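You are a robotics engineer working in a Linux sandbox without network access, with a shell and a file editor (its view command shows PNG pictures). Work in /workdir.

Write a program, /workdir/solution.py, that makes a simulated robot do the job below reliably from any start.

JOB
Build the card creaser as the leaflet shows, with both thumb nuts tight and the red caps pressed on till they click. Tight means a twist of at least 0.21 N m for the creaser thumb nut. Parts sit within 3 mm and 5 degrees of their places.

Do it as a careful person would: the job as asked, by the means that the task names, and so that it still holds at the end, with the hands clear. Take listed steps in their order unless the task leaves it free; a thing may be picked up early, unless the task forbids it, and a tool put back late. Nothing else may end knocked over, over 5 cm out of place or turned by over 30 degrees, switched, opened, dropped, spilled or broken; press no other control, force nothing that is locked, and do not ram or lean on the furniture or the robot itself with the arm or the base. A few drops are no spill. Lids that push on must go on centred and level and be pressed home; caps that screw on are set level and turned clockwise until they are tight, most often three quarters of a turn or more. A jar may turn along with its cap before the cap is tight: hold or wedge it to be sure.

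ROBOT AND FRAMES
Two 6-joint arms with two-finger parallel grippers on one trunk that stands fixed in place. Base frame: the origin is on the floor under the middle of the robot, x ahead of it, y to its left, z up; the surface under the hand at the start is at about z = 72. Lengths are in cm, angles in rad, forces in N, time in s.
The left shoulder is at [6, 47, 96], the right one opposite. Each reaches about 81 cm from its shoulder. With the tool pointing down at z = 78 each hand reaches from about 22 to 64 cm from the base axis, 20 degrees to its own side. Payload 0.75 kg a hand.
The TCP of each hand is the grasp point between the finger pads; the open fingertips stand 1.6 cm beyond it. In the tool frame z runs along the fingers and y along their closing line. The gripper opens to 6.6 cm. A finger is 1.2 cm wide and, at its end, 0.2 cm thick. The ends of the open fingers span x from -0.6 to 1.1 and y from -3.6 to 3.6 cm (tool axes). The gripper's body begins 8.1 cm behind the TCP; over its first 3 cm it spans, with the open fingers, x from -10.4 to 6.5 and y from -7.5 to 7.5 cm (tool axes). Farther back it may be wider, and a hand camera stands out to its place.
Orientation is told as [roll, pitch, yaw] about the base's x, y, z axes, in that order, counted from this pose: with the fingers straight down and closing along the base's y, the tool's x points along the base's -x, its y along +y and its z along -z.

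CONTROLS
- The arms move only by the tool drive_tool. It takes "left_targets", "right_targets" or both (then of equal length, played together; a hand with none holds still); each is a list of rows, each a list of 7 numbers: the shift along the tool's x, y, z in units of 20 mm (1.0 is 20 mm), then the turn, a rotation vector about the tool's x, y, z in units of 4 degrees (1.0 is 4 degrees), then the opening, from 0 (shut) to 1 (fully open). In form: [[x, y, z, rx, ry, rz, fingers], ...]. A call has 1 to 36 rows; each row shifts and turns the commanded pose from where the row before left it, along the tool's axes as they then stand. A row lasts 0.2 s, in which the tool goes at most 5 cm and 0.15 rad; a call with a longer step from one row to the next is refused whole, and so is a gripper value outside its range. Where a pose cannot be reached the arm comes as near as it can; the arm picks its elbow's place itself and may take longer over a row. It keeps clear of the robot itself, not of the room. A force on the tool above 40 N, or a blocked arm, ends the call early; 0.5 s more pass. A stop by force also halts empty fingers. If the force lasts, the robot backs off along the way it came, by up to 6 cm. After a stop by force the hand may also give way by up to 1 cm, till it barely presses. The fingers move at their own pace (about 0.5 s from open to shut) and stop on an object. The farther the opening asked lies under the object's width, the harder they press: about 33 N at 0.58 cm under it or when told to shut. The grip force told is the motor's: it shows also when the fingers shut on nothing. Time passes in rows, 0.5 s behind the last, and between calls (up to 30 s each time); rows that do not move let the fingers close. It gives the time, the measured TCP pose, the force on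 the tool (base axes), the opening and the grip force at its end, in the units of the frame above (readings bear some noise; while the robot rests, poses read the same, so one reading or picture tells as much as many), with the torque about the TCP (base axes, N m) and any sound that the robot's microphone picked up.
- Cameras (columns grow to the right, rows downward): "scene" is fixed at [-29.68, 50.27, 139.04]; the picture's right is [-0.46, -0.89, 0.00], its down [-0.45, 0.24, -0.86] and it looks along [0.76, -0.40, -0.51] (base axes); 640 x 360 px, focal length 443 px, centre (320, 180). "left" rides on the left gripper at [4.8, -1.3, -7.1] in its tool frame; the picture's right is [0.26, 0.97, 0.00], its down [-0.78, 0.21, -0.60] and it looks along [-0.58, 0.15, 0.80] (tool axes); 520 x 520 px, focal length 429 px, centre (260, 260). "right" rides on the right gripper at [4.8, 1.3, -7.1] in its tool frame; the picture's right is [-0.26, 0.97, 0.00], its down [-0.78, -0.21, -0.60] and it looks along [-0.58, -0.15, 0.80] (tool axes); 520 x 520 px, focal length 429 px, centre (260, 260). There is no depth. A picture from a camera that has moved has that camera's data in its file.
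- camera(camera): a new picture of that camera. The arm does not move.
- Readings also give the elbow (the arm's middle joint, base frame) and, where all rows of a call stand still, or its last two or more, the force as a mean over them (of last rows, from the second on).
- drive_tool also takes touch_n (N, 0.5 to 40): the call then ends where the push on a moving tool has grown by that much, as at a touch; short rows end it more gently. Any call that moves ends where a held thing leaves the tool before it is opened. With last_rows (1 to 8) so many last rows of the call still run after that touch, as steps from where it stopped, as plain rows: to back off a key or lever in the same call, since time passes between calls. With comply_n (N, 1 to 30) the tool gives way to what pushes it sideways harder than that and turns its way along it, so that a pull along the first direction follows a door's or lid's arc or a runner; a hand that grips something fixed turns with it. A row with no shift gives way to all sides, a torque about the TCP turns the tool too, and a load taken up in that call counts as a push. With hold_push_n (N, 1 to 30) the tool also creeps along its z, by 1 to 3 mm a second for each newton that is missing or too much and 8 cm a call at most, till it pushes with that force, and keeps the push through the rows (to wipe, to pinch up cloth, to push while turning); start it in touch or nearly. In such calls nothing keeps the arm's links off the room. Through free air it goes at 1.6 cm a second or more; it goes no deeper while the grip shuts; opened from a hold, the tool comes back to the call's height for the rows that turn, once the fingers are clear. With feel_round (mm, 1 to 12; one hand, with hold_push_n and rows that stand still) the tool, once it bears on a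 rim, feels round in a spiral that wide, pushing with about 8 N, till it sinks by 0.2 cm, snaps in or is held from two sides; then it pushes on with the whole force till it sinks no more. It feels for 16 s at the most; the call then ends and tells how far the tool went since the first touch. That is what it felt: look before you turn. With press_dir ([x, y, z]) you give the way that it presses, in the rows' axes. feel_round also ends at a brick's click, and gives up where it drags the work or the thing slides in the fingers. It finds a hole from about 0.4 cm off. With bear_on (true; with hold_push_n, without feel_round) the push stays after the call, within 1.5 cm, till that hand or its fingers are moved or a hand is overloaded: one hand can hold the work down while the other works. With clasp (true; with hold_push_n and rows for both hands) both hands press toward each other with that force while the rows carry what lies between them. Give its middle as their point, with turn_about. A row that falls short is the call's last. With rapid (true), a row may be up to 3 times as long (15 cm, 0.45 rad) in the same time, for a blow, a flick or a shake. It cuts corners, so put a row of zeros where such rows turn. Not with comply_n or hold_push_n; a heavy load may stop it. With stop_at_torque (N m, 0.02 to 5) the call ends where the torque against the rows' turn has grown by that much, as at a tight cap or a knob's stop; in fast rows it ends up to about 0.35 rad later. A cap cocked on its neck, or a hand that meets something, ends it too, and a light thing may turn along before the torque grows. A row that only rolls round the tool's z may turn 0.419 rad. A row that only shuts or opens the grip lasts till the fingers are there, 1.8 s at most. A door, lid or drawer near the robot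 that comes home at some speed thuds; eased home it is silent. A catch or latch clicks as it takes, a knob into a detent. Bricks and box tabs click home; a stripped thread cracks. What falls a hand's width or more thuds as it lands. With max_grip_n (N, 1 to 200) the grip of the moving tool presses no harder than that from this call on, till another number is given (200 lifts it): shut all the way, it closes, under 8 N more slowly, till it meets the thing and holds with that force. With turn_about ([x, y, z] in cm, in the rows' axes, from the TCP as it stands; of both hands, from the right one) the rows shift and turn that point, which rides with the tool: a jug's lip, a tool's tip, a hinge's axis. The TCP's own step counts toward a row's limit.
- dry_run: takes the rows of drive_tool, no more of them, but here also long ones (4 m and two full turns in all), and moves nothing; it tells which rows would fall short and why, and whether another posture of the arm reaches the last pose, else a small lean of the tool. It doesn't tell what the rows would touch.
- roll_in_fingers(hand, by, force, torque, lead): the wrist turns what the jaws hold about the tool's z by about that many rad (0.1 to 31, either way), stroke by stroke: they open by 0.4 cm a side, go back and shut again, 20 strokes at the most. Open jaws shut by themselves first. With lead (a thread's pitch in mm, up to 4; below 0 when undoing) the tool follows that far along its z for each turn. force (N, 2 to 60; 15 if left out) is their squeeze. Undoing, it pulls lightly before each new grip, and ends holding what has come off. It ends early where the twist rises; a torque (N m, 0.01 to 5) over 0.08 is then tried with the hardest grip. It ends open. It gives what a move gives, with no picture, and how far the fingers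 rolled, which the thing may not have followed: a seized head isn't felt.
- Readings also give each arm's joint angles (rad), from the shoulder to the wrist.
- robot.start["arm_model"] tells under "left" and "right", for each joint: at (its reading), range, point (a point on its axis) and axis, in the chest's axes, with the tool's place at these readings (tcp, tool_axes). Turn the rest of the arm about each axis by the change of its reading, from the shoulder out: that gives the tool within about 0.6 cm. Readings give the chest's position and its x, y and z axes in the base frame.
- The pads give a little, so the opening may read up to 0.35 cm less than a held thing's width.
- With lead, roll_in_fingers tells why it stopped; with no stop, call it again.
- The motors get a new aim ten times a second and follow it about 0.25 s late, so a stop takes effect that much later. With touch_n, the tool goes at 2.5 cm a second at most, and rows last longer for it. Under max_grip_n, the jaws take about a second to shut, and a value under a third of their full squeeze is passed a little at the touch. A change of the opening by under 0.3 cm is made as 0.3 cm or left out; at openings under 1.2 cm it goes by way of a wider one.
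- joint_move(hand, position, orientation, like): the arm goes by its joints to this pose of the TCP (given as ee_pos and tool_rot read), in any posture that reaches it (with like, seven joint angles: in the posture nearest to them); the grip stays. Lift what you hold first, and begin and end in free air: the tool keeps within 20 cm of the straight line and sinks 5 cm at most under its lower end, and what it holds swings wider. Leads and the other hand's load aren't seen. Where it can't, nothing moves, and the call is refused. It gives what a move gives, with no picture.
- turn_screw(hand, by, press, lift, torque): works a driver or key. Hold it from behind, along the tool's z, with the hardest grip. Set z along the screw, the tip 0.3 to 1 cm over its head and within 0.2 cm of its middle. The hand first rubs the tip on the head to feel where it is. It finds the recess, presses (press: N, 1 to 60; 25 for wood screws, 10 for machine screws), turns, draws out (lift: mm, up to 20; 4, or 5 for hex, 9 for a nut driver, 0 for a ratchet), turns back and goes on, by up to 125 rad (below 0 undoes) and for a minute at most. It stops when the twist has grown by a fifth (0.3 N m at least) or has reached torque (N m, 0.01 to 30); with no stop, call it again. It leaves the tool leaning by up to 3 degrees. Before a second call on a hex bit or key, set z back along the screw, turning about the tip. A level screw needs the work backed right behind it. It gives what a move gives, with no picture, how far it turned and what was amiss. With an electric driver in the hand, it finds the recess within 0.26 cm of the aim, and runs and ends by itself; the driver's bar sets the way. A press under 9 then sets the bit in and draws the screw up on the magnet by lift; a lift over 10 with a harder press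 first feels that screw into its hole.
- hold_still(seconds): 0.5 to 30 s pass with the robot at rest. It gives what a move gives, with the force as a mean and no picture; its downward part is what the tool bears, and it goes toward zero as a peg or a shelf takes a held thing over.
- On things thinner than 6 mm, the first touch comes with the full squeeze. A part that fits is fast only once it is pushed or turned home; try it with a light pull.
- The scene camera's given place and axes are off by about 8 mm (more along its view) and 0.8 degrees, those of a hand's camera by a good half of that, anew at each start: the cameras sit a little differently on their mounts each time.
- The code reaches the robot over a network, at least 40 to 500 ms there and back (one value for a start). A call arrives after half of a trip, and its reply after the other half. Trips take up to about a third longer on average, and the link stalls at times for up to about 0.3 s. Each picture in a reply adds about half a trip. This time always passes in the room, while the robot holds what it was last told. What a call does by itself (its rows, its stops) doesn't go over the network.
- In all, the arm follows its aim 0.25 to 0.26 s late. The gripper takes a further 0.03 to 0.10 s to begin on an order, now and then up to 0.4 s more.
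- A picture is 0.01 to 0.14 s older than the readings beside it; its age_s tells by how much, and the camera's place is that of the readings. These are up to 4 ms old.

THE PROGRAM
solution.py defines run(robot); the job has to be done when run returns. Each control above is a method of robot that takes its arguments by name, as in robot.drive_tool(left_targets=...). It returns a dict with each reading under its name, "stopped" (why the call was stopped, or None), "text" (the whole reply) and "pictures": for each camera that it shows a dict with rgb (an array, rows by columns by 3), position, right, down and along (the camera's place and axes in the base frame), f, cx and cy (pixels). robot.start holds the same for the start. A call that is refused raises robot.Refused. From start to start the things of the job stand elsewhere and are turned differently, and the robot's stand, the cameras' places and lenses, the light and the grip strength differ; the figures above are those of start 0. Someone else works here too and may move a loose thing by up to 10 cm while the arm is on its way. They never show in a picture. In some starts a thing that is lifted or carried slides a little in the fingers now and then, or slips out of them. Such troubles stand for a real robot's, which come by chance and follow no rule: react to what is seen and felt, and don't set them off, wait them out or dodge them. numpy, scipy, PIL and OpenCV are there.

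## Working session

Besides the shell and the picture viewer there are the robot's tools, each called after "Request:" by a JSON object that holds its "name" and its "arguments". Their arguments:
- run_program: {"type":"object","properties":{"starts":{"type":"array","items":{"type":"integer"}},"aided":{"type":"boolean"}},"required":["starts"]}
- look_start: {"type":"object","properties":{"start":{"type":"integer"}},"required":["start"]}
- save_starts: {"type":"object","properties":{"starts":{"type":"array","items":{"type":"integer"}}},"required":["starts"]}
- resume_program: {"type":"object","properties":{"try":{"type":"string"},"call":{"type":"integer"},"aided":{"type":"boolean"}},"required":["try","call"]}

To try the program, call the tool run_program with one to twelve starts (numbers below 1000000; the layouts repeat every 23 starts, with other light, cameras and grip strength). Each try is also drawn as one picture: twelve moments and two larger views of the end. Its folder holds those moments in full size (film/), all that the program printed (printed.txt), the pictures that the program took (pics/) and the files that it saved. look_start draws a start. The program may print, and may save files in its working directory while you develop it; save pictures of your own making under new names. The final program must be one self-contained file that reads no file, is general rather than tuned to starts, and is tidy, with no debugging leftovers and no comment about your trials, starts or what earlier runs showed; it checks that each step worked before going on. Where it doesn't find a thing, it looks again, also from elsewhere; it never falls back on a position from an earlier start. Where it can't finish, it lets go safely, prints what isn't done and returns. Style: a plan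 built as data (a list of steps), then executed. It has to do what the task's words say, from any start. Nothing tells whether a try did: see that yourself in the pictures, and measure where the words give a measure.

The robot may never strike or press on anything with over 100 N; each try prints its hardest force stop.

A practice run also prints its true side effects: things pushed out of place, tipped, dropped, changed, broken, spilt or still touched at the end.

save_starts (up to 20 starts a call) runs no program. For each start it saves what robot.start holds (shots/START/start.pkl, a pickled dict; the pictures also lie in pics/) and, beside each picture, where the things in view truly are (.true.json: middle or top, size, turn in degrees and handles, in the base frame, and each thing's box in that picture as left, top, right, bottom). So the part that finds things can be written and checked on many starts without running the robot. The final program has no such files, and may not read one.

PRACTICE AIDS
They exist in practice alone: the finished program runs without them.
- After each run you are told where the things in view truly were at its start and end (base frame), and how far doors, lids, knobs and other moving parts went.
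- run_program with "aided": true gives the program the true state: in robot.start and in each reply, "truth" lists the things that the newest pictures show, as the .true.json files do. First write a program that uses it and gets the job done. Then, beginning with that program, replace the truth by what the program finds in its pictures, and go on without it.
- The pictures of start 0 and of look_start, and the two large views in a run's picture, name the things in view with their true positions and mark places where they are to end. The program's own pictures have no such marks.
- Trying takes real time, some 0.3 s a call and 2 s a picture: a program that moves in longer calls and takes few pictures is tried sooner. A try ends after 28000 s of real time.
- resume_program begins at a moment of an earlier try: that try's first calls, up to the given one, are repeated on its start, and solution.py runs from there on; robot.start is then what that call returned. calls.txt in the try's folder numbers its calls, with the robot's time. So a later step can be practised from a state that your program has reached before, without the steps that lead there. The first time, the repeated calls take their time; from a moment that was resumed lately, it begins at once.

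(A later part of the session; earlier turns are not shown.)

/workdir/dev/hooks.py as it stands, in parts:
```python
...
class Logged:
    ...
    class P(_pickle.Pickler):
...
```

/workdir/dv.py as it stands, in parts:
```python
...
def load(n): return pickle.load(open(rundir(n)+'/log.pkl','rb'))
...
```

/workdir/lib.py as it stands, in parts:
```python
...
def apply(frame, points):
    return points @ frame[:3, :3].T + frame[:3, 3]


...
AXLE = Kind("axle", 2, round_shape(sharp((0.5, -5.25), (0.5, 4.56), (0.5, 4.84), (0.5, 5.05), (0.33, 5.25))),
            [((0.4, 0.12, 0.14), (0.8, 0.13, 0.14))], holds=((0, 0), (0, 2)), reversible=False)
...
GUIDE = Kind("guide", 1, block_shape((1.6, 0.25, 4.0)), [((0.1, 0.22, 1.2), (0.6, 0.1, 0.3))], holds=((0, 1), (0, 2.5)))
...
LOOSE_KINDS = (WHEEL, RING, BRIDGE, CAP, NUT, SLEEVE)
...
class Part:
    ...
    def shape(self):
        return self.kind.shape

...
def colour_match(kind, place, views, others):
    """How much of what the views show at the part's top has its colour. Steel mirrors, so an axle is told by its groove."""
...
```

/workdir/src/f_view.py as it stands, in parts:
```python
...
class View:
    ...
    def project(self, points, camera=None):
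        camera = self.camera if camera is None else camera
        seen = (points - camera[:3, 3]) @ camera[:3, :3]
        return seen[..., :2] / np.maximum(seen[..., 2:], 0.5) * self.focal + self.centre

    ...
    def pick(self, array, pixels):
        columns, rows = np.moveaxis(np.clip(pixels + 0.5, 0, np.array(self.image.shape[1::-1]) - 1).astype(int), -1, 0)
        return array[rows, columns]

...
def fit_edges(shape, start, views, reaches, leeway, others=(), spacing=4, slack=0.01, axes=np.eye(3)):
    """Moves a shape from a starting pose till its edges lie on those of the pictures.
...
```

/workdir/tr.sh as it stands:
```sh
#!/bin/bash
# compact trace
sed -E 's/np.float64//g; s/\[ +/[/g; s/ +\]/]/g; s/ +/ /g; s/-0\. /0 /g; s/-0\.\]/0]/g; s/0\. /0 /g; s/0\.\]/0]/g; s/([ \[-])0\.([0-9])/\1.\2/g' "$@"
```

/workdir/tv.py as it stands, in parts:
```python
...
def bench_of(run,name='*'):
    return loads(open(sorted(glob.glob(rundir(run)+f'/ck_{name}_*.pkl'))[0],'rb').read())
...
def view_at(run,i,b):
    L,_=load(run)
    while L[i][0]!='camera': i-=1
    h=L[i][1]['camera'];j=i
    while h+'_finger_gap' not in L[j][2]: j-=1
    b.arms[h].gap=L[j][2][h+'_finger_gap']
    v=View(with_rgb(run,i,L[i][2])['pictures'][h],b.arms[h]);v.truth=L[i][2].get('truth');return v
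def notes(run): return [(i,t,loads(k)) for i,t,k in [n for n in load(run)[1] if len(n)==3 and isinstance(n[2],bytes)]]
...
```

```bash
cd /workdir; ./tr.sh runs/043_start94/trace.txt | grep -E "setback|!|shove|search|rethink|==" | awk '$1<1300' | cut -c1-175 | head -110
```

```text
82 160s search wheel .77 [26.4 -6.72 73.59] [-.43 0 .9]
89 190s rethink .82 [.05 -.01 -.11 0 0 0]
116 245s search ring [(0.72, [23.9, -60.7, 73.4]), (0.54, [23.9, -57.1, 73.4])]
116 245s search ring .72 [23.92 -60.67 73.4] [.99 .02 -.14]
123 268s rethink .20 [.01 -.28 .17 -.04 -.03 0]
123 268s search ring .54 [23.87 -57.11 73.4] [.99 .01 -.14]
129 282s rethink .23 [-.05 .05 .26 0 -.08 0]
180 402s search ring []
180 402s == left axle .00 right .23 1
219 503s == right axle .01 right .23 1
261 591s == ring of layer 1 1.05 right 1.30 1
295 667s == wheel of layer 1 1.85 right 4.55 1
326 740s == ring of layer 2 1.25 right 9.48 1
392 894s == wheel of layer 2 1.83 right 30.53 1
422 964s == ring of layer 3 1.10 right 18.48 1
476 1084s == wheel of layer 3 1.73 left 30.35 1
507 1162s == ring of layer 4 1.82 left 30.04 1
541 1242s == wheel of layer 4 3.23 right 40.28 1
611 1383s search ring [(0.49, [59.1, -.6, 73.3])]
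611 1383s search ring .49 [59.12 -.64 73.34] [1. .07 .04]
618 1402s rethink .46 [-.04 .12 .05 0 .03 -.02]
618 1402s == ring of layer 5 7.16 right 45.51 10
621 1412s setback the ring isn't where it was
633 1430s search ring [(0.59, [59.0, -.5, 73.3])]
633 1430s search ring .59 [59.04 -.47 73.34] [1. .08 .02]
639 1438s rethink .48 [.1 -.01 0 0 0 -.02]
642 1443s == ring of layer 5 8.12 right 46.34 10
645 1454s setback the ring isn't where it was
657 1472s search ring [(0.49, [59.0, -.5, 73.4])]
657 1472s search ring .49 [59.03 -.5 73.39] [1. .06 .06]
663 1480s rethink .39 [.08 -.01 -.03 0 .01 .01]
690 1536s search ring [(0.72, [23.9, -61.0, 73.4]), (0.65, [23.8, -56.8, 73.4]), (0.5, [23.8, -53.8, 73.4]), (0.49, [59.2, -.6, 73.4])]
690 1536s search ring .72 [23.89 -60.96 73.4] [.99 .02 -.13]
697 1558s rethink .24 [.03 -.46 .18 -.03 -.04 0]
697 1558s search ring .65 [23.82 -56.77 73.4] [.99 .01 -.12]
703 1570s rethink .09 [-.1 -.34 .19 0 -.15 0]
703 1570s search ring .50 [23.79 -53.77 73.4] [.99 .02 -.13]
709 1581s rethink .03 [-.04 -.23 -.04 .01 -.07 .43]
709 1581s search ring .49 [59.18 -.62 73.35] [.99 .07 .08]
716 1596s rethink .43 [-.09 .09 .03 0 .04 -.01]
767 1720s search ring [(0.46, [59.1, -.5, 73.4])]
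767 1720s search ring .46 [59.1 -.5 73.37] [1. .03 .07]
774 1739s rethink .45 [-.01 0 .01 .01 .07 .01]
801 1794s search ring [(0.71, [23.9, -61.1, 73.4]), (0.53, [59.1, -.6, 73.4]), (0.5, [23.8, -56.3, 73.4])]
801 1794s search ring .71 [23.9 -61.13 73.4] [.99 .01 -.13]
808 1816s rethink .20 [.03 -.18 .15 0 -.03 0]
808 1816s search ring .53 [59.11 -.59 73.39] [.99 .1 .06]
815 1831s rethink .44 [.01 .08 -.03 0 .01 -.04]
815 1831s search ring .50 [23.82 -56.26 73.41] [.99 .01 -.13]
822 1848s rethink .11 [-.11 .01 .04 0 -.41 0]
873 1967s search ring [(0.52, [59.1, -.5, 73.4])]
873 1967s search ring .52 [59.14 -.48 73.37] [.99 .13 .11]
880 1987s rethink .43 [-.01 -.01 -.03 -.01 .07 -.06]
883 1993s == ring of layer 5 inf None None 0
883 1993s setback no ring was found that the arms can bring to its place
913 2050s search ring [(0.72, [23.9, -61.5, 73.4]), (0.57, [23.8, -57.6, 73.4])]
913 2050s search ring .72 [23.91 -61.49 73.4] [.99 .02 -.12]
920 2072s rethink .22 [.02 -.26 .19 0 -.01 0]
920 2072s search ring .57 [23.84 -57.57 73.4] [.99 .02 -.12]
926 2086s rethink .15 [-.01 -.41 .2 -.02 -.05 0]
977 2205s search ring [(0.49, [59.0, -.5, 73.4])]
977 2205s search ring .49 [59.01 -.51 73.39] [1. .07 .01]
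984 2226s rethink .38 [.07 0 -.02 0 0 -.03]
987 2231s == ring of layer 5 inf None None 0
987 2231s setback no ring was found that the arms can bring to its place
1017 2288s search ring [(0.72, [23.9, -62.7, 73.4]), (0.57, [59.2, -.7, 73.3])]
1017 2288s search ring .72 [23.93 -62.66 73.42] [.99 .02 -.12]
1024 2310s rethink .19 [.02 -.07 .14 0 0 0]
1024 2310s search ring .57 [59.24 -.68 73.32] [.99 .08 .09]
1031 2326s rethink .44 [-.14 .16 .05 0 .08 -.04]
1082 2450s search ring []
1086 2464s == ring of layer 5 inf None None 0
1086 2464s setback no ring was found that the arms can bring to its place
1116 2521s search ring [(0.72, [59.2, -.6, 73.3]), (0.49, [23.8, -57.4, 73.4])]
1116 2521s search ring .72 [59.18 -.59 73.34] [.99 .09 .11]
1123 2539s rethink .38 [-.04 .11 .01 0 .06 -.01]
1123 2539s search ring .49 [23.83 -57.42 73.41] [.99 .02 -.13]
1130 2557s rethink .20 [.07 -.41 .35 -.01 -.08 0]
1181 2676s search ring [(0.52, [59.0, -.5, 73.4])]
1181 2676s search ring .52 [58.99 -.5 73.41] [1. .04 .01]
1188 2696s rethink .48 [.12 -.01 -.06 0 -.04 .02]
1191 2702s == ring of layer 5 7.82 left 40.20 10
1196 2725s setback the ring isn't where it was
1210 2753s search ring [(0.47, [59.0, -.5, 73.4])]
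1210 2753s search ring .47 [58.99 -.49 73.41] [1. .07 .03]
1216 2761s rethink .49 [.1 -.03 -.03 0 .01 0]
1219 2767s == ring of layer 5 8.35 right 37.01 10
1246 2833s == ring of layer 5 .48 right 10.00 1
1272 2880s == wheel of layer 5 1.15 left 29.89 1
```

```bash
cd /workdir; cat src/h_find.py src/m_bench.py
```

```text
# ---------------------------------------------------------------- finding parts

CERTAIN, FAIR, LIKELY = 0.8, 0.58, 0.45


@dataclass(eq=False)
class Part:
    kind: Kind
    pose: np.ndarray
    score: float = 1.0

    @property
    def shape(self):
        return self.kind.shape

    @property
    def centre(self):
        return self.pose[:3, 3]

    @property
    def axis(self):
        return self.pose[:3, 2]


def rests(kind):
    """The ways in which a part may lie about: the heights at which its outline shows, and its rotations."""
    half, yaws = kind.shape.half, about(2, np.radians(np.arange(0, 180, 6)))
    on_side = [TABLE_Z + 1.5 * half[0]], yaws[::2] @ about(1, np.pi / 2)
    if kind is GUIDE:
        return [(BOARD_Z + np.array([3.5, 6, 8.2]), yaws)]
    if kind is AXLE:
        return [([BOARD_Z + half[0]], yaws @ about(1, np.pi / 2))]
    if kind is BRIDGE:
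        return [([BOARD_Z + 2 * half[2]], yaws), ([BOARD_Z + half[1]], yaws @ about(0, np.pi / 2))]
    return [(BOARD_Z + np.array([1.2, 3.5, 6] if kind is SLEEVE else [1.5 * half[2]]), np.eye(3)[None]), on_side]


def colour_map(kind, views, ground):
    """How like the kind's colour each point looks, with near and steep views counting most."""
    votes, weights = np.zeros(ground.shape[:-1]), 1e-5
    for view in views:
        sight = view.eye - ground
        weight = view.shows(ground) * sight[..., 2] ** 2 / (sight ** 2).sum(-1) ** 2
        votes, weights = votes + weight * view.pick(view.likeness(kind), view.project(ground)), weights + weight
    return (votes / weights).astype(np.float32)


def colour_seeds(kind, views, low, high, count):
    """Poses between two corners at which the views agree on a patch of the part's colour and outline."""
    seeds, step = [], 0.4
    xs, ys = (np.arange(low[k] - 4, high[k] + 4, step) for k in (0, 1))
    grid = np.stack(np.broadcast_arrays(xs[:, None], ys, 0), -1)
    for levels, rotations in rests(kind):
        likeness, matches = np.mean([colour_map(kind, views, grid + z * Z) for z in levels], 0), []
        for rotation in rotations:
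            size = int(norm(kind.shape.half) / step) + 4
            patch = np.zeros((2 * size + 1,) * 2, np.uint8)
            corners = (kind.shape.corners @ rotation.T)[:, 1::-1] / step * 0.9 + size
            cv2.fillConvexPoly(patch, cv2.convexHull(np.round(corners).astype(np.int32)), 1)
            rim = cv2.dilate(patch, np.ones((7, 7))) - cv2.dilate(patch, np.ones((3, 3)))
            matches.append(cv2.filter2D(likeness, -1, patch / patch.sum() - rim / rim.sum(), borderType=cv2.BORDER_CONSTANT))
        match, best = np.max(matches, 0), np.argmax(matches, 0)
        peaks = (match >= cv2.dilate(match, np.ones((7, 7)))) & (match > 0.08)
        peaks &= ((grid[..., :2] > low) & (grid[..., :2] < high)).all(-1)
        for cell in sorted(zip(*np.nonzero(peaks)), key=lambda cell: -match[cell])[:count]:
            seeds.append(pose(grid[cell] + np.mean(levels) * Z, rotations[best[cell]]))
    return seeds


def best_views(views, point, count):
    """The nearest and steepest views of a point, from sides as different as can be."""
    views, chosen = [view for view in views if view.shows(point)], []
    while views and len(chosen) < count:
        def worth(view):
            sight = view.eye - point
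            apart = min([angle(sight, other.eye - point) for other in chosen] + [0.6])
            return (0.2 + apart) * (0.3 + unit(sight)[2]) / norm(sight) * view.shows(point + circle(0, 1.5, 1)[0]).mean()
        chosen.append(max(views, key=worth))
        views.remove(chosen[-1])
    return chosen


def stand_on(ground, shape, rotation, point):
    """The pose in which a shape, let down over a point, first meets the table or one of the ground's blocks."""
    corners = shape.corners @ rotation.T
    corners = np.vstack([corners, *((corners + np.roll(corners[::-1], k, 0)) / 2 for k in range(2))]) + (*point[:2], 0)
    return pose((*point[:2], (floor_under(ground, corners) - corners[:, 2]).max()), rotation)


def floor_under(ground, points):
    heights = np.full(points.shape[:-1], TABLE_Z)
    for thing in ground:
        own = apply(inverse(thing.pose), points)
        for low, high in thing.shape.blocks:
            over = ((own[..., :2] > low[:2]) & (own[..., :2] < high[:2])).all(-1)
            heights = np.where(over, np.maximum(heights, thing.pose[2, 3] + high[2]), heights)
    return heights


def ways_to_lie(kind, seed, ground):
    """Starting poses for a fit: as the seed has it, leaning from a step in the ground, and each of these upside down."""
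    centre, half = seed[:3, 3], kind.shape.half
    around = circle(np.zeros(3), half.max(), half.max() / 3)[0]
    downhill = -(floor_under(ground, centre + around) - TABLE_Z) @ around
    starts = [stand_on(ground, kind.shape, seed[:3, :3], centre)]
    if norm(downhill) > 0.1 and kind not in (SLEEVE, AXLE):
        upright = seed[:3, :3] if kind is BRIDGE else np.eye(3)
        for lean in {BRIDGE: (0.15, 0.35), WHEEL: (0.45,)}.get(kind, (0.6, 1.0)):
            tilted = turn(np.cross(Z, unit(downhill)) * lean) @ upright
            starts.append(pose((*centre[:2], BOARD_Z + 0.3), tilted))
    return starts if kind.reversible else starts + [start @ pose(rotation=about(0, np.pi)) for start in starts]


def groove_match(kind, place, views):
    """How well the views agree, from 0 to 1, that an axle has a dark band where its groove is."""
    votes = []
    for view in views:
        x, y, _ = apply(inverse(place), view.eye)
        side = 0.5 * about(2, np.arctan2(y, x) + np.linspace(-0.7, 0.7, 9)) @ X
        bands = np.array([apply(place, side + (kind.height / 2 - below) * Z) for below in (0.95, 0.6, 0.27, 0)])
        if view.shows(bands).all():
            shank, groove, *head = view.pick(view.image, view.project(bands)).mean((1, 2)) + 3
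            votes.append(np.tanh(5 * (np.log(min(shank, max(head)) / groove) - 0.12)))
    return 0.5 + 0.5 * np.mean(votes or 0)


def colour_match(kind, place, views, others):
    """How much of what the views show at the part's top has its colour. Steel mirrors, so an axle is told by its groove."""
    if kind is AXLE:
        return groove_match(kind, place, views) ** 2
    points, likeness = apply(place, 0.8 * kind.shape.corners), []
    points = points[points[:, 2] > points[:, 2].max() - 0.3 * np.ptp(points[:, 2])]
    for view in views:
        likeness += list(view.pick(view.likeness(kind), view.project(points[view.sees(points, others)])))
    return float(np.mean(likeness)) if likeness else 0.0


def mouth_match(place, views):
    """How well the views agree, from 0 to 1, that a cap is dark in the middle of its open end and of that end only."""
    votes, weights = 0, 0.1
    for view in views:
        sight = unit(view.eye - place[:3, 3]) @ place[:3, 2]
        middle, rim = (apply(place, circle(np.copysign(0.88, sight) * Z, radius, 0.15)[0]) for radius in (0.22, 0.75))
        if abs(sight) > 0.3 and view.shows(middle).all():
            middle, rim = (np.median(view.pick(view.image, view.project(points))[:, 0]) + 1 for points in (middle, rim))
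            votes, weights = votes - sight * np.tanh(6 * (np.log(rim / middle) - 0.22)), weights + abs(sight)
    return 0.5 + 0.5 * votes / weights


def fit_part(kind, starts, views, others, slack=2):
    """The part that fits the views best from one of the starting poses; its score is about 1 when all agrees."""
    parts = []
    for start in starts:
        in_rack = kind in (AXLE, GUIDE) and start[2, 2] ** 2 > 0.99
        leeway = (1, 1, 0.03, 0.005, 0.005, 0.3) if in_rack else (1, 1, 0.3, 0.3, 0.3, 0.3)
        fit = fit_edges(kind.shape, start, views, (12, 9, 6, 4, 3, 2, 1.5, 1), leeway, others, slack=slack)
        edges = fit.support + 0.25 * (fit.hole - 0.6) + (0.3 * (mouth_match(fit.pose, views) - 0.9) if kind is CAP else 0)
        parts.append(Part(kind, fit.pose, edges * min(1, colour_match(kind, fit.pose, views, others) / 0.4)))
    return max(parts, key=lambda part: part.score)


def find_parts(kind, views, low, high, ground, others, count):
    """Likely parts of a kind between two corners, apart from the things already known; the surest first.

    The search ends once count of them are certain; failing that, it gives some more to choose from.
    """
    def apart(place, things):
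        return all(thing.shape.distance(apply(inverse(thing.pose), place[:3, 3])) > 0.2 for thing in things)

    solid, parts, doubtful = [thing for thing in others if thing.shape is not BOARD], [], []
    trials = [ways_to_lie(kind, seed, ground) for seed in colour_seeds(kind, views, low, high, count + 12)]
    steps = np.diag([0.7, 0.7, 0, 0, 0, 0.25])[[0, 1, 5]]
    for changes in ([np.zeros(6)], [*steps, *-steps]):
        for starts in trials:
            if len(parts) < count and apart(starts[0], parts):
                part = fit_part(kind, [nudged(start, change) for start in starts for change in changes],
                                best_views(views, starts[0][:3, 3], 3), others + parts)
                lowest, highest = (stand_on(under, kind.shape, part.pose[:3, :3], part.centre)[2, 3] for under in ([], ground))
                astray = max(lowest - part.centre[2], part.centre[2] - highest, 0.6) - 0.6
                part.score *= np.exp(-0.5 * (astray / 0.3) ** 2) * apart(part.pose, solid + parts)
                (parts if part.score > CERTAIN else doubtful).append(part)
    for part in sorted(doubtful, key=lambda part: -part.score):
        if len(parts) < count + 3 and part.score > LIKELY and apart(part.pose, parts):
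            parts.append(part)
    return sorted(parts, key=lambda part: -part.score)


def find_rack(views, low, high, others):
    """The pose of the rack that holds the axles and the guide, found by the guide's colour; or None."""
    fits = []
    for seed in colour_seeds(GUIDE, views, low, high, 3):
        guide = pose((*seed[:2, 3], RACK_TOP + GUIDE_IN_RACK[2]), seed[:3, :3])
        guide = fit_part(GUIDE, [spun(guide, by) for by in (0, 0.5, -0.5)], best_views(views, guide[:3, 3], 3), others).pose
        for by in (0, np.pi):
            rotation = about(2, heading_of(guide) + by)
            start = pose((*(guide[:3, 3] - rotation @ GUIDE_IN_RACK)[:2], RACK_TOP), rotation)
            fits.append(fit_edges(FULL_RACK, start, best_views(views, start[:3, 3], 4), (14, 12, 9, 6, 4, 3, 2, 1.5, 1),
                                  (1, 1, 0.2, 0.01, 0.01, 0.2), others, 6, slack=2))
    best = max(fits, key=lambda fit: fit.support, default=Fit(None))
    return best.pose if best.support > 0.5 else None


# ---------------------------------------------------------------- looking about

AIM_PIXEL = np.array([0.0, -0.13, 1.0])
CALIBRATION_LOOKS = ((0, -25, 36), (0, 15, 24), (60, 25, 26), (110, -10, 30), (20, 35, 24), (-60, 25, 26),
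                     (-110, -10, 26), (-20, -30, 22))
BACKDROP = Shape(blocks=[((30.5, -90, -3), (60, 11, 26)), ((26.5, 11, -3), (60, 48, 26)), ((21.8, 11, 11), (27, 35, 19.5)),
                         ((12, 48, -3), (60, 90, 26))])
WORK_AREA, SEARCH_AREA = np.array([(-17, -47), (23, 47)]), np.array([(-22, -49), (29, 49)])
BOARD_SPOTS = np.array(list(itertools.product((-7, 14), (-37, -13, 13, 37), [BOARD_Z - PLATE_Z])))
PLATFORM = Shape(blocks=[((-30, -90, 0), (19.2, 90, 81.7))])
ANYTHING = Shape(blocks=[((10, -90, 0), (100, 90, 86))])


class Bench:
    """The two arms, and what they know of the things before them."""

    def __init__(self, robot):
        self.arms = {hand: Arm(robot, hand) for hand in HANDS}
        self.fixed, self.parts, self.board, self.creaser = [Thing(ANYTHING, pose())], [], None, None
        self.base, self.sightings, self.parked, self.busy_arm = None, [], set(), None

    def things(self, *but):
        return [thing for thing in self.fixed + self.parts if thing not in but]

    @property
    def ground(self):
        return [self.board, Thing(BASE, self.creaser.pose)]

    def nearest_arm(self, point):
        return min(self.arms.values(), key=lambda arm: norm(point - arm.links.shoulder))

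    def travel(self, arm, goal, speed=3.0):
        """Takes an arm to a posture through free air, with the other one out of its way."""
        for other in self.arms.values():
            if other is not arm:
                self.park(other)
        self.parked.discard(arm)
        self.busy_arm = arm
        self.swing(arm, goal, speed)

    def swing(self, arm, goal, speed):
        path = free_path(arm.links, arm.joints, goal, arm.balls, self.things(arm.held))
        if path is None:
            raise Setback(f"the {arm.hand} arm found no free way")
        arm.follow(path, speed)

    def park(self, arm):
        if arm not in self.parked:
            side = np.sign(arm.links.shoulder[1])
            self.swing(arm, arm.links.joints(pose(arm.links.shoulder + (23, -3 * side, 8), facing(-0.2 * side, 0))), 3.5)
            self.parked.add(arm)

    def viewpoint(self, arm, target, swing, tilt, distance):
        """The posture, as near as can be to the wanted one, whose camera has the target in the picture's clear part.

        swing is the heading counted from the way that the arm reaches.
        """
        swings, tilts, distances = (a.ravel() for a in np.meshgrid(
            swing + np.radians(np.arange(-90, 91, 15)), np.radians(np.arange(-40, 41, 10)), distance * np.array([1, 1.2, 1.45])))
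        reach = target - arm.links.shoulder
        rotations = facing(np.arctan2(reach[1], reach[0]) + swings, tilts)
        aim = arm.mount[:3, 3] + distances[:, None] * (arm.mount[:3, :3] @ unit(AIM_PIXEL))
        tools = pose(target - (rotations @ aim[..., None])[..., 0], rotations)
        joints = arm.links.joints(tools)
        cost = 0.3 * arm.links.strain(joints) + (swings - swing) ** 2 + 3 * (tilts - tilt) ** 2 + 3 * np.log(distances / distance)
        for k in np.argsort(cost)[:np.isfinite(cost).sum()]:
            if clearance(tools[k:k + 1], arm.balls, self.things(arm.held))[0] > 2.5:
                return joints[k]
        raise Setback(f"the {arm.hand} arm can't get a look at {np.round(target)}")

    def look_at(self, arm, target, swing, tilt, distance, opening=OPEN_GAP):
        if arm.held is None:
            arm.opening = opening
        self.travel(arm, self.viewpoint(arm, np.asarray(target, float), np.radians(swing), np.radians(tilt), distance))
        return arm.look()

    def views_of(self, targets, swings, tilt, distance):
        """Pictures of each target from each side that the nearest arm can get to."""
        views = []
        for target, swing in itertools.product(targets, swings):
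            with contextlib.suppress(Setback):
                views.append(self.look_at(self.nearest_arm(target), target, swing, tilt, distance))
        return views

    def sight(self, view):
        """Adds a picture to the calibration if it shows the base."""
        if self.base is None:
            guesses = base_guesses(view, np.radians(np.arange(0, 360, 10)))[:6]
        else:
            guesses = [self.base, *base_guesses(view, heading_of(self.base) + np.array([-0.1, 0, 0.1]))[:2]]
        seen = sight_base(view, guesses)
        if seen is not None:
            self.sightings.append((view, inverse(view.camera) @ seen))
            self.recalibrate(seen if self.base is None else self.base)

    def recalibrate(self, base, finger_reaches=()):
        self.base, misses = calibrate(list(self.arms.values()), self.sightings, base, finger_reaches)
        if misses.max() > 3 and len(misses) > 4:
            del self.sightings[misses.argmax()]
            self.recalibrate(self.base, finger_reaches)

    def survey(self):
        """Finds the base, calibrates each arm on it and takes pictures of all of the board."""
        arms, views = {side: self.arms[hand] for side, hand in ((-1, "right"), (1, "left"))}, []
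        for side, x, y in itertools.product(arms, (43, 55, 32), (0, 18, -12, 35)):
            if self.base is None:
                self.sight(self.look_at(arms[side], (x, side * y, PLATE_Z), 0, -20, 42))
        if self.base is None:
            raise Setback("the creaser's base is nowhere to be seen")
        for side, arm in arms.items():
            for look in CALIBRATION_LOOKS:
                views.append(self.look_at(arm, apply(self.base, BASE_MIDDLE + 2 * Z), *look))
                self.sight(views[-1])
            for x, y in ((-7, 14), (12, 12), (12, 34), (-7, 36)):
                views.append(self.look_at(arm, apply(self.base, np.array([x, side * y, -1.6])), 0, -20, 36))
        self.recalibrate(self.base, (10, 7, 5, 3, 2, 1.5))
        plate = apply(self.base, face_points((-6, -8, 0), (2, 8, 0), 1))
        for view in views:
            view.refresh()
        for arm in self.arms.values():
            arm.grey = np.median(np.vstack([view.pick(view.image, view.project(plate))[view.shows(plate)]
                                            for view in views if view.arm is arm]), 0)
        return views

    def furnish(self, views):
        """Sets up what stands fixed, with the rack and the parts in it."""
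        low, high = self.base[:2, 3] + WORK_AREA
        self.board, self.creaser = Thing(BOARD, self.base), Thing(BASE, self.base)
        rack = find_rack(views, low, high, self.ground)
        if rack is None:
            rack = find_rack(self.views_of(apply(self.base, BOARD_SPOTS), (-50, 50), -15, 34), low, high, self.ground)
        if rack is None:
            raise Setback("the rack with the axles is nowhere to be seen")
        self.fixed = [self.board, self.creaser, Thing(RACK, rack), Thing(BACKDROP, self.base), Thing(PLATFORM, pose())]
        self.parts = [Part(AXLE, rack @ pose(place)) for place in AXLES_IN_RACK] + [Part(GUIDE, rack @ pose(GUIDE_IN_RACK))]
```

```bash
cd /workdir; export OMP_NUM_THREADS=1; ./tr.sh runs/043_start94/trace.txt | awk '$1>=1216 && $1<1250' | cut -c1-150; python3 tv.py 043_start94 615:2 618:2 621:2 1216:2 1222:2 1225:2 2>&1 | tail -3
```

```text
1216 2761s rethink .49 [.1 -.03 -.03 0 .01 0]
1219 2767s creaser .86 404 [.04 -.03 -.01 0 0 0]
1219 2767s tip 1 .69 80 .75 [-.11 -.22]
1219 2767s tip -1 .67 82 .88 [-.02 .02]
1219 2767s == ring of layer 5 8.35 right 37.01 10
1223 2785s examine ring .83 [-.02 -.01 .14 0 -.04 -.01]
1226 2789s examine ring .56 [.07 -.12 .36 0 -.01 -.01]
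1231 2800s at pick [.23 .06 .14 .01 0 -.01] [2.2 2.9 -3.1]
1232 2801s gripped 2.70 27.30 [.3 -.08 .7 .01 0 0]
1235 2806s held 2.66 .46 132 [-.15 -.08 .22 -.03 -.03 .05]
1235 2806s seat 3.33 .00 .70 .00 20.69
1239 2818s held 2.66 .66 168 [-.18 -.09 .08 -.02 -.1 .03]
1241 2823s put [.01 0 .08 0 0 0] [-2.7 -4.8 2.9]
1246 2833s creaser .89 394 [.03 .01 0 0 0 0]
1246 2833s tip 1 .75 78 .92 [-.09 -.21]
1246 2833s tip -1 .68 82 .85 [-.03 0]
1246 2833s == ring of layer 5 .48 right 10.00 1
1249 2839s examine ring .88 [-.14 -.01 -.17 .01 .01 0]
```

View /workdir/v/a.png

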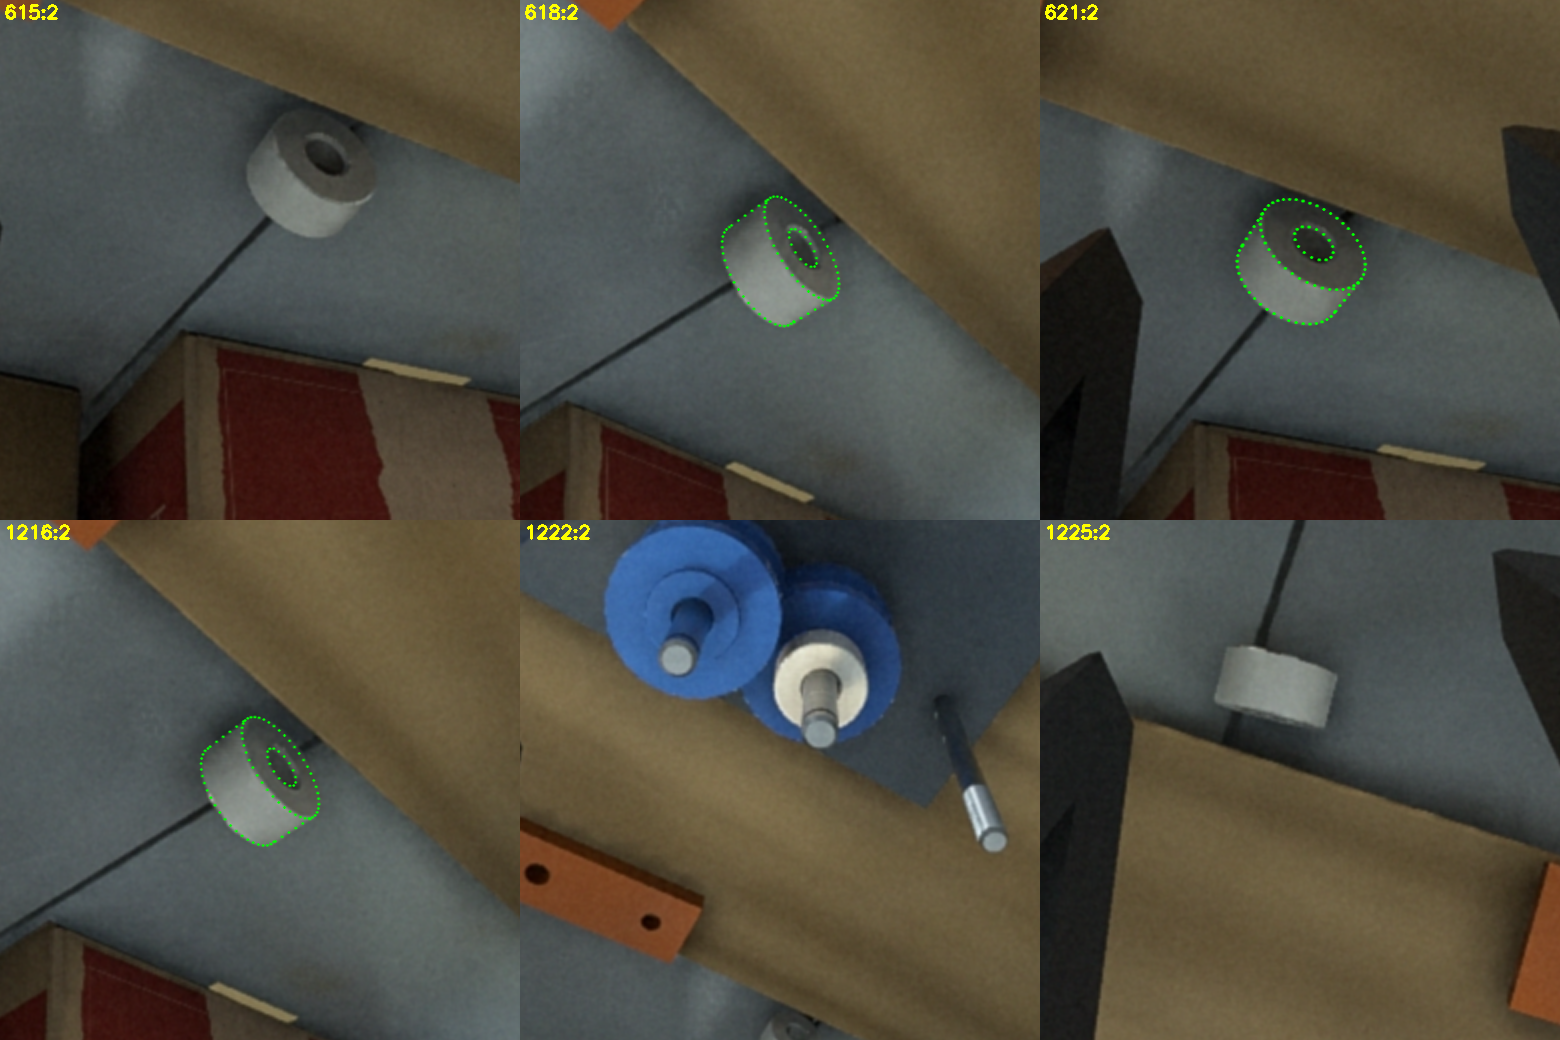

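```bash
cd /workdir; export OMP_NUM_THREADS=1; grep -n "def likeness" -A16 src/f_view.py; cat > t83.py <<'E'
from t52 import *
import glob,os
K={k.name:k for k in (AXLE,GUIDE,*LOOSE_KINDS)};kinds={tuple(k.shape.half):k for k in K.values()}
rows=[]
for run in sys.argv[1:]:
    N=notes(run);L,_=load(run);b=bench_of(run,'stock');last=-1
    for i,t,k in N:
        if t in('rethink','examine') :
            kind=kinds.get(tuple(k['shape'].half))
            if kind is None or kind is AXLE: continue
            v=view_at(run,i,b);P=k['pose']
            fit=fit_edges(kind.shape,P,[v],(2,1.5,1),(1,1,.3,.3,.3,.3),[b.board],slack=.5)
            points=apply(P,0.8*kind.shape.corners);points=points[points[:,2]>points[:,2].max()-0.3*np.ptp(points[:,2])]
            rgb=np.log(v.pick(v.image,v.project(points))+2)-np.log(v.arm.grey+2)
            tone=np.median(np.c_[rgb[:,1],rgb[:,0]-rgb[:,1],rgb[:,1]-rgb[:,2]],0)
            rows.append((run,i,t,kind.name,fit.support,fit.hole,fit.count,colour_match(kind,P,[v],[]),tone,P[:3,3]))
pickle.dump(rows,open('/tmp/col_%s.pkl'%sys.argv[1],'wb'))
E
(python3 t83.py 043_start94 043_start93 043_start95 043_start96 043_start97 043_start98 &) ; python3 t83.py 043_start99 043_start100 043_start101 043_start102 043_start103 043_start108; sleep 15; python3 - <<'E'
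import pickle,numpy as np
R=pickle.load(open('/tmp/col_043_start94.pkl','rb'))+pickle.load(open('/tmp/col_043_start99.pkl','rb'))
print(len(R))
for r in R:
    if r[7]<0.4 or r[4]<0.5: print(r[0][9:],r[1],r[2][:4],r[3],'sup %.2f hole %.2f n %d col %.2f'%r[4:8],r[8].round(2),r[9].round(0))
E
```

```text
65:    def likeness(self, kind):
66-        """For each pixel, how like the kind's colour it is, from 0 to 1."""
67-        if kind not in self.likenesses:
68-            colours = np.log(self.image / self.arm.grey + 0.05)
69-            tones = colours @ np.array([[1 / 3, 1, 0], [1 / 3, -1, 1], [1 / 3, 0, -1]], np.float32)
70-            apart = np.min([(((tones - middle) / spread) ** 2).sum(-1) for middle, spread in np.float32(kind.tones)], 0)
71-            self.likenesses[kind] = np.exp(-0.5 * apart).astype(np.float16)
72-        return self.likenesses[kind]
73-
74-    def find_edges(self, points, tangents, reach, camera=None, slip=0):
75-        """Searches across projected edge points for the picture's edges, about reach pixels far.
76-
77-        Gives the pixels, the ways searched, how far along these an edge lies, and its strength from 0 to 1.
78-        """
79-        pixels = self.project(points, camera)
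80-        along = unit(self.project(points + 0.01 * tangents, camera) - pixels)
81-        pixels, across = pixels + slip, along[:, ::-1] * (1, -1)
606
94 123 reth ring sup 0.26 hole 0.50 n 97 col 0.00 [-0.15  0.26  0.3 ] [ 24. -61.  74.]
94 129 reth ring sup 0.22 hole 0.41 n 97 col 0.00 [-0.27  0.26  0.3 ] [ 24. -57.  74.]
94 329 exam ring sup 0.61 hole 0.69 n 71 col 0.24 [0.68 0.03 0.06] [39.  0. 74.]
94 510 exam ring sup 0.82 hole 0.65 n 72 col 0.34 [0.51 0.04 0.07] [55. 15. 74.]
94 513 exam ring sup 0.81 hole 0.43 n 148 col 0.31 [0.31 0.05 0.09] [54. 15. 74.]
94 618 reth ring sup 0.70 hole 0.72 n 97 col 0.31 [0.39 0.05 0.08] [59. -1. 73.]
94 621 exam ring sup 0.75 hole 0.52 n 96 col 0.18 [0.05 0.07 0.1 ] [59. -1. 73.]
94 621 exam ring sup 0.75 hole 0.52 n 96 col 0.18 [0.06 0.06 0.1 ] [59. -1. 73.]
94 639 reth ring sup 0.75 hole 0.80 n 95 col 0.27 [0.36 0.05 0.08] [59. -0. 73.]
94 645 exam ring sup 0.77 hole 0.55 n 95 col 0.19 [0.06 0.07 0.1 ] [59. -1. 73.]
94 645 exam ring sup 0.77 hole 0.55 n 95 col 0.19 [0.06 0.07 0.1 ] [59. -1. 73.]
94 663 reth ring sup 0.71 hole 0.83 n 95 col 0.26 [0.39 0.05 0.08] [59. -1. 73.]
94 697 reth ring sup 0.24 hole 0.32 n 95 col 0.00 [-0.23  0.26  0.3 ] [ 24. -61.  74.]
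94 703 reth ring sup 0.31 hole 0.50 n 95 col 0.00 [-0.14  0.26  0.28] [ 24. -57.  74.]
94 709 reth ring sup 0.33 hole 0.41 n 96 col 0.00 [-0.16  0.25  0.29] [ 24. -54.  73.]
94 716 reth ring sup 0.63 hole 0.83 n 95 col 0.34 [0.41 0.05 0.09] [59. -1. 73.]
94 774 reth ring sup 0.73 hole 0.75 n 97 col 0.25 [0.29 0.04 0.09] [59. -1. 73.]
94 808 reth ring sup 0.19 hole 0.44 n 97 col 0.00 [-0.18  0.26  0.28] [ 24. -61.  74.]
94 815 reth ring sup 0.68 hole 0.84 n 95 col 0.24 [0.31 0.06 0.08] [59. -1. 73.]
94 822 reth ring sup 0.64 hole 0.93 n 97 col 0.00 [-0.08  0.27  0.27] [ 24. -56.  73.]
94 880 reth ring sup 0.73 hole 0.86 n 97 col 0.32 [0.38 0.05 0.08] [59. -0. 73.]
94 920 reth ring sup 0.27 hole 0.49 n 97 col 0.00 [-0.08  0.25  0.3 ] [ 24. -62.  74.]
94 926 reth ring sup 0.19 hole 0.39 n 95 col 0.00 [-0.2   0.26  0.28] [ 24. -58.  74.]
94 984 reth ring sup 0.70 hole 0.80 n 95 col 0.23 [0.27 0.05 0.09] [59. -1. 73.]
94 1024 reth ring sup 0.20 hole 0.41 n 97 col 0.00 [-0.08  0.25  0.29] [ 24. -63.  74.]
94 1031 reth ring sup 0.70 hole 0.80 n 96 col 0.29 [0.33 0.05 0.08] [59. -1. 73.]
94 1123 reth ring sup 0.60 hole 0.82 n 95 col 0.29 [0.35 0.05 0.08] [59. -0. 73.]
94 1130 reth ring sup 0.29 hole 0.50 n 97 col 0.00 [-0.2   0.25  0.31] [ 24. -58.  74.]
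94 1188 reth ring sup 0.70 hole 0.76 n 95 col 0.34 [0.44 0.05 0.08] [59. -1. 73.]
94 1196 exam ring sup 0.65 hole 0.73 n 97 col 0.25 [0.33 0.05 0.08] [59. -1. 73.]
94 1196 exam ring sup 0.65 hole 0.74 n 97 col 0.25 [0.33 0.05 0.08] [59. -1. 73.]
94 1216 reth ring sup 0.68 hole 0.63 n 95 col 0.33 [0.42 0.05 0.08] [59. -1. 73.]
94 1223 exam ring sup 0.76 hole 0.91 n 96 col 0.40 [0.45 0.05 0.08] [59. -1. 74.]
94 1226 exam ring sup 0.70 hole 0.69 n 131 col 0.21 [0.12 0.06 0.1 ] [59. -1. 74.]
94 1349 exam sleeve sup 0.81 hole 0.48 n 117 col 0.39 [-0.66  0.05  0.05] [ 31. -16.  77.]
94 2020 exam guide sup 0.71 hole 0.60 n 272 col 0.34 [-0.01  0.29  1.27] [ 51. -44.  78.]
93 87 reth nut sup 0.00 hole 0.12 n 87 col 0.00 [-0.46  0.04  0.01] [21.  3. 73.]
93 850 exam nut sup 0.81 hole 0.78 n 129 col 0.28 [-0.68  0.43  1.55] [21.  3. 74.]
93 853 reth nut sup 0.76 hole 0.42 n 128 col 0.30 [-0.74  0.42  1.53] [21.  3. 74.]
93 856 exam nut sup 0.59 hole 0.43 n 202 col 0.16 [-0.46  0.5   2.09] [21.  3. 74.]
93 856 exam nut sup 0.59 hole 0.53 n 202 col 0.22 [-0.49  0.52  2.29] [21.  3. 74.]
93 882 exam nut sup 0.73 hole 0.42 n 140 col 0.23 [-0.32  0.51  1.67] [28.  9. 75.]
93 1167 exam guide sup 0.72 hole 0.60 n 175 col 0.39 [0.42 0.31 1.08] [ 46. -38.  78.]
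93 1170 exam guide sup 0.78 hole 0.60 n 263 col 0.39 [0.32 0.31 1.03] [ 46. -38.  78.]
95 295 exam wheel sup 0.66 hole 0.23 n 331 col 0.38 [-0.01 -0.22 -0.37] [49. 26. 74.]
95 1303 exam guide sup 0.80 hole 0.60 n 251 col 0.33 [0.17 0.29 0.97] [ 56. -30.  78.]
96 381 exam ring sup 0.92 hole 0.69 n 95 col 0.27 [0.1  0.12 0.14] [53.  6. 73.]
96 384 exam ring sup 0.87 hole 0.51 n 139 col 0.30 [0.1  0.11 0.13] [53.  6. 73.]
96 408 exam ring sup 0.17 hole 0.30 n 89 col 0.29 [0.33 0.26 0.36] [34. 20. 74.]
96 807 exam nut sup 0.00 hole 0.07 n 153 col 0.05 [0.31 0.26 0.45] [ 35. -23.  74.]
96 807 exam nut sup 0.00 hole 0.07 n 153 col 0.05 [0.31 0.26 0.45] [ 35. -23.  74.]
96 1226 exam guide sup 0.89 hole 0.60 n 254 col 0.33 [0.22 0.29 1.01] [ 46. -29.  78.]
97 89 reth nut sup 0.83 hole 0.50 n 95 col 0.30 [-1.03  0.37  1.52] [ 38. -23.  73.]
97 815 exam bridge sup 0.92 hole 0.65 n 310 col 0.31 [0.22 0.59 0.53] [46. 31. 74.]
97 857 reth nut sup 0.89 hole 0.70 n 94 col 0.14 [0.7  0.18 0.81] [39. -5. 74.]
97 1079 exam nut sup 0.50 hole 0.40 n 102 col 0.41 [0.36 0.26 0.92] [ 38. -23.  73.]
97 1518 exam guide sup 0.71 hole 0.60 n 174 col 0.27 [0.18 0.29 0.9 ] [ 62. -23.  78.]
97 1521 reth guide sup 0.73 hole 0.60 n 174 col 0.28 [0.51 0.3  1.69] [ 62. -23.  78.]
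97 1524 exam guide sup 0.79 hole 0.60 n 256 col 0.26 [0.22 0.28 0.86] [ 62. -23.  78.]
98 345 exam wheel sup 0.11 hole 0.06 n 331 col 0.00 [0.07 0.02 0.05] [51. 26. 74.]
98 345 exam wheel sup 0.10 hole 0.11 n 332 col 0.00 [-0.08  0.02  0.04] [51. 26. 74.]
98 1298 exam guide sup 0.63 hole 0.60 n 266 col 0.35 [0.26 0.28 1.02] [ 56. -43.  78.]
99 373 exam ring sup 0.95 hole 0.90 n 128 col 0.38 [0.62 0.14 0.19] [55. 17. 74.]
99 630 reth nut sup 0.90 hole 0.77 n 94 col 0.28 [0.79 0.22 0.99] [ 49. -16.  74.]
99 1105 exam guide sup 0.66 hole 0.60 n 257 col 0.37 [0.28 0.27 0.93] [ 50. -35.  78.]
100 309 exam wheel sup 0.00 hole 0.07 n 277 col 0.00 [0.15 0.26 0.44] [43. 25. 74.]
100 309 exam wheel sup 0.00 hole 0.07 n 276 col 0.00 [0.15 0.26 0.44] [43. 25. 74.]
100 620 exam sleeve sup 0.81 hole 0.57 n 121 col 0.35 [-0.32  0.08  0.06] [ 40. -35.  77.]
100 623 exam sleeve sup 0.77 hole 0.47 n 150 col 0.34 [-0.87  0.12  0.12] [ 40. -35.  77.]
101 246 exam wheel sup 0.64 hole 0.19 n 324 col 0.23 [-0.1  -0.13 -0.34] [51. 21. 74.]
101 444 exam ring sup 0.82 hole 0.47 n 148 col 0.31 [0.28 0.12 0.18] [57. 10. 74.]
101 550 exam sleeve sup 0.81 hole 0.48 n 173 col 0.35 [-1.05  0.12  0.14] [ 62. -11.  73.]
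101 1249 exam guide sup 0.66 hole 0.60 n 257 col 0.26 [0.25 0.31 1.14] [ 51. -39.  78.]
102 538 exam ring sup 0.84 hole 0.54 n 112 col 0.33 [0.17 0.1  0.13] [57. 20. 74.]
102 1200 exam guide sup 0.67 hole 0.60 n 290 col 0.36 [0.32 0.29 1.01] [ 51. -34.  78.]
103 360 exam ring sup 0.68 hole 0.30 n 150 col 0.38 [0.15 0.13 0.15] [ 59. -23.  74.]
103 437 exam wheel sup 0.41 hole 0.36 n 203 col 0.88 [ 0.02 -0.38 -0.45] [32. -1. 74.]
103 904 exam nut sup 0.70 hole 0.62 n 127 col 0.38 [-0.3   0.4   1.43] [ 26. -16.  73.]
103 910 exam nut sup 0.70 hole 0.54 n 195 col 0.26 [-0.51  0.47  1.75] [ 26. -16.  73.]
103 936 exam nut sup 0.77 hole 0.45 n 142 col 0.07 [-0.34  0.54  2.11] [ 40. -35.  75.]
103 1294 exam guide sup 0.76 hole 0.60 n 175 col 0.29 [0.12 0.3  1.04] [ 51. -49.  78.]
103 1297 exam guide sup 0.66 hole 0.60 n 251 col 0.25 [0.15 0.29 0.95] [ 51. -49.  78.]
108 95 reth ring sup 0.78 hole 0.43 n 95 col 0.22 [0.08 0.1  0.13] [22. 12. 74.]
108 265 exam wheel sup 0.80 hole 0.38 n 210 col 0.35 [ 0.14 -0.22 -0.36] [35. 45. 74.]
108 691 exam bridge sup 0.91 hole 0.66 n 304 col 0.36 [-0.31  0.72  0.82] [51. 13. 74.]
108 1260 exam guide sup 0.95 hole 0.60 n 80 col 0.00 [-1.31  0.16  0.14] [28. -4. 77.]
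108 1260 exam guide sup 0.70 hole 0.60 n 84 col 0.00 [-1.21  0.15  0.14] [28. -4. 77.]
```

```bash
cd /workdir; ./tr.sh runs/043_start96/trace.txt | awk '$1>=1020 && $1<1075' | cut -c1-190; echo; ./tr.sh runs/043_start101/trace.txt | awk '$1>=1065 && $1<1100' | cut -c1-190;  echo; ./tr.sh runs/043_start97/trace.txt | awk '($1>=770 && $1<800)||($1>=905 && $1<935)' | cut -c1-150
```

```text
1020 2604s creaser .75 236 [.1 -.04 .02 0 0 0]
1020 2604s check .66 153 .69 .90 [-.02 .02 .03 .01 .01 0]
1020 2604s == left cap .45 right 8.98 1
1023 2612s examine cap .90 [.01 .09 -.22 .06 .08 0]
1026 2619s rethink .94 [.04 -.01 .01 -.05 -.06 0]
1029 2628s examine cap .95 [.03 -.09 .08 -.04 -.05 0]
1034 2640s at pick [-.05 .03 .02 .01 -.01 0] [-6.2 -2.5 23.]
1035 2641s ! drive_tool stopped in row 1 (right hand): the force on the tool passed its limit at 40 N (the readings are from after the stop); the commanded pose is now the measured one []
1035 2641s setback the right arm was stopped on its way
1039 2656s locate .80 524 [-.01 .02 .03 0 0 0]
1039 2656s seat .79 .00 .36 .00 12.65
1043 2672s held 1.84 .90 90 [-.01 -.01 -.18 -.01 -.03 0]
1047 2681s put [.07 .01 .12 0 0 0] [-.8 -1.1 3.8]
1049 2685s == left cap .35 right 10.00 1
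1052 2694s examine cap .99 [-.03 -.22 -.01 0 .01 0]
1055 2700s rethink .99 [0 .01 -.01 0 -.01 0]
1058 2709s examine cap .99 [-.01 .02 0 0 0 0]
1060 2715s at pick [.05 .06 -.02 .01 -.01 .01] [-.7 -2.6 2.4]
1061 2716s gripped 1.84 29.10 [.14 -.04 .01 .01 -.01 .01]
1064 2722s held 1.84 .90 93 [.07 .08 -.12 .02 -.04 0]
1064 2722s seat .85 .70 .00 .00 8.49
1067 2730s held 1.84 .89 92 [.01 .01 -.01 .01 -.02 0]
1067 2730s creaser .91 140 [.03 -.06 0 0 0 0]
1071 2745s push 0 [-.03 -.01 .16 -.01] [.12 .14 -.07 0 .01 0] [-2.7 -3.4 7.4]

1065 2306s placed .66 267 [.08 -7.58 8.86]
1069 2312s twist 1 .07 2.84 .05 [-1.9 -1.1 .4]
1070 2313s twist 1 .14 2.84 .04 [-1.7 -1.5 1.5]
1071 2314s twist 1 .15 2.83 .05 [-.3 -.7 .7]
1072 2316s twist 1 .19 2.83 .06 [-1.6 -1.6 0]
1073 2317s twist 1 .17 2.83 .07 [-2.2 -1.5 1.3]
1074 2318s twist 1 .20 2.83 .08 [-1.9 -1.8 .7]
1075 2319s twist 1 .26 2.83 .08 [-3. -2.8 .1]
1076 2320s twist 1 .31 2.83 .08 [-3.8 -3.5 -.1]
1077 2321s twist 1 .36 2.83 .08 [-2.4 -3.7 -.4]
1078 2323s twist 1 .35 2.83 .07 [-2.4 -3.6 1.3]
1079 2324s twist 1 .40 2.84 .06 [-2.1 -2.9 .8]
1080 2325s ! drive_tool None ["row 1 (row 1: the arm can't take that pose from this posture; short by"]
1080 2325s setback the right arm was stopped on its way
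1083 2333s locate .71 483 [.02 -.06 .01 0 0 -.01]
1085 2335s creaser .80 442 [0 -.01 0 0 0 0]
1085 2335s check .75 63 .58 .69 [.06 -.01 -.03 -.01 0 0]
1085 2335s stroke right .34 119 .00
1090 2348s placed .66 264 [.13 -7.56 8.91]
1096 2359s twist 9 .31 2.66 .54 [1. -3.3 -.5]

772 1821s creaser .84 215 [0 -.1 -.01 0 0 0]
779 1842s push 0 [-.02 .01 .27 0] [-.01 -.02 -.53 0 0 0] [-.4 2. 1.3]
780 1843s lowered [.13 0 2.11 -.01 0 0] [-3.8 3.7 6.9] 0
783 1852s lowered [.14 .11 1.32 0 .01 .02] [-6.1 7.5 8.2] 1
786 1861s lowered [.1 .12 .74 -.01 0 .01] [-4. 6.7 10.6] 2
789 1875s setback the bridge stuck on its way down
793 1888s locate .69 600 [.03 -.03 -.04 0 0 0]
793 1888s seat 1.05 .00 0 .00 29.76
797 1902s held 3.33 .79 295 [.31 .02 -.56 .01 .15 .01]
797 1902s seat .96 .00 0 .00 21.44
905 2145s lowered [-.1 .09 .05 .01 0 0] [3.3 -2.3 1.8] 0
906 2147s seated [-.12 .09 .05 .01 0 0] [4.9 -4.9 1.9]
913 2160s creaser .88 49 [-.07 -.02 0 0 0 0]
913 2160s check .85 59 .91 .37 [.1 .11 .63 -.01 .05 0]
913 2160s stroke left .34 119 .00
918 2174s placed .19 331 [.13 7.34 10.24]
919 2178s setback the nut is lost from sight
923 2189s locate .80 478 [-.09 -.1 0 0 0 .01]
925 2191s creaser .87 437 [0 0 0 0 0 0]
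925 2191s check .90 61 .84 .18 [.02 .01 .77 0 0 0]
925 2191s stroke left .34 119 .00
930 2206s placed .66 303 [-.14 7.59 9.63]
```

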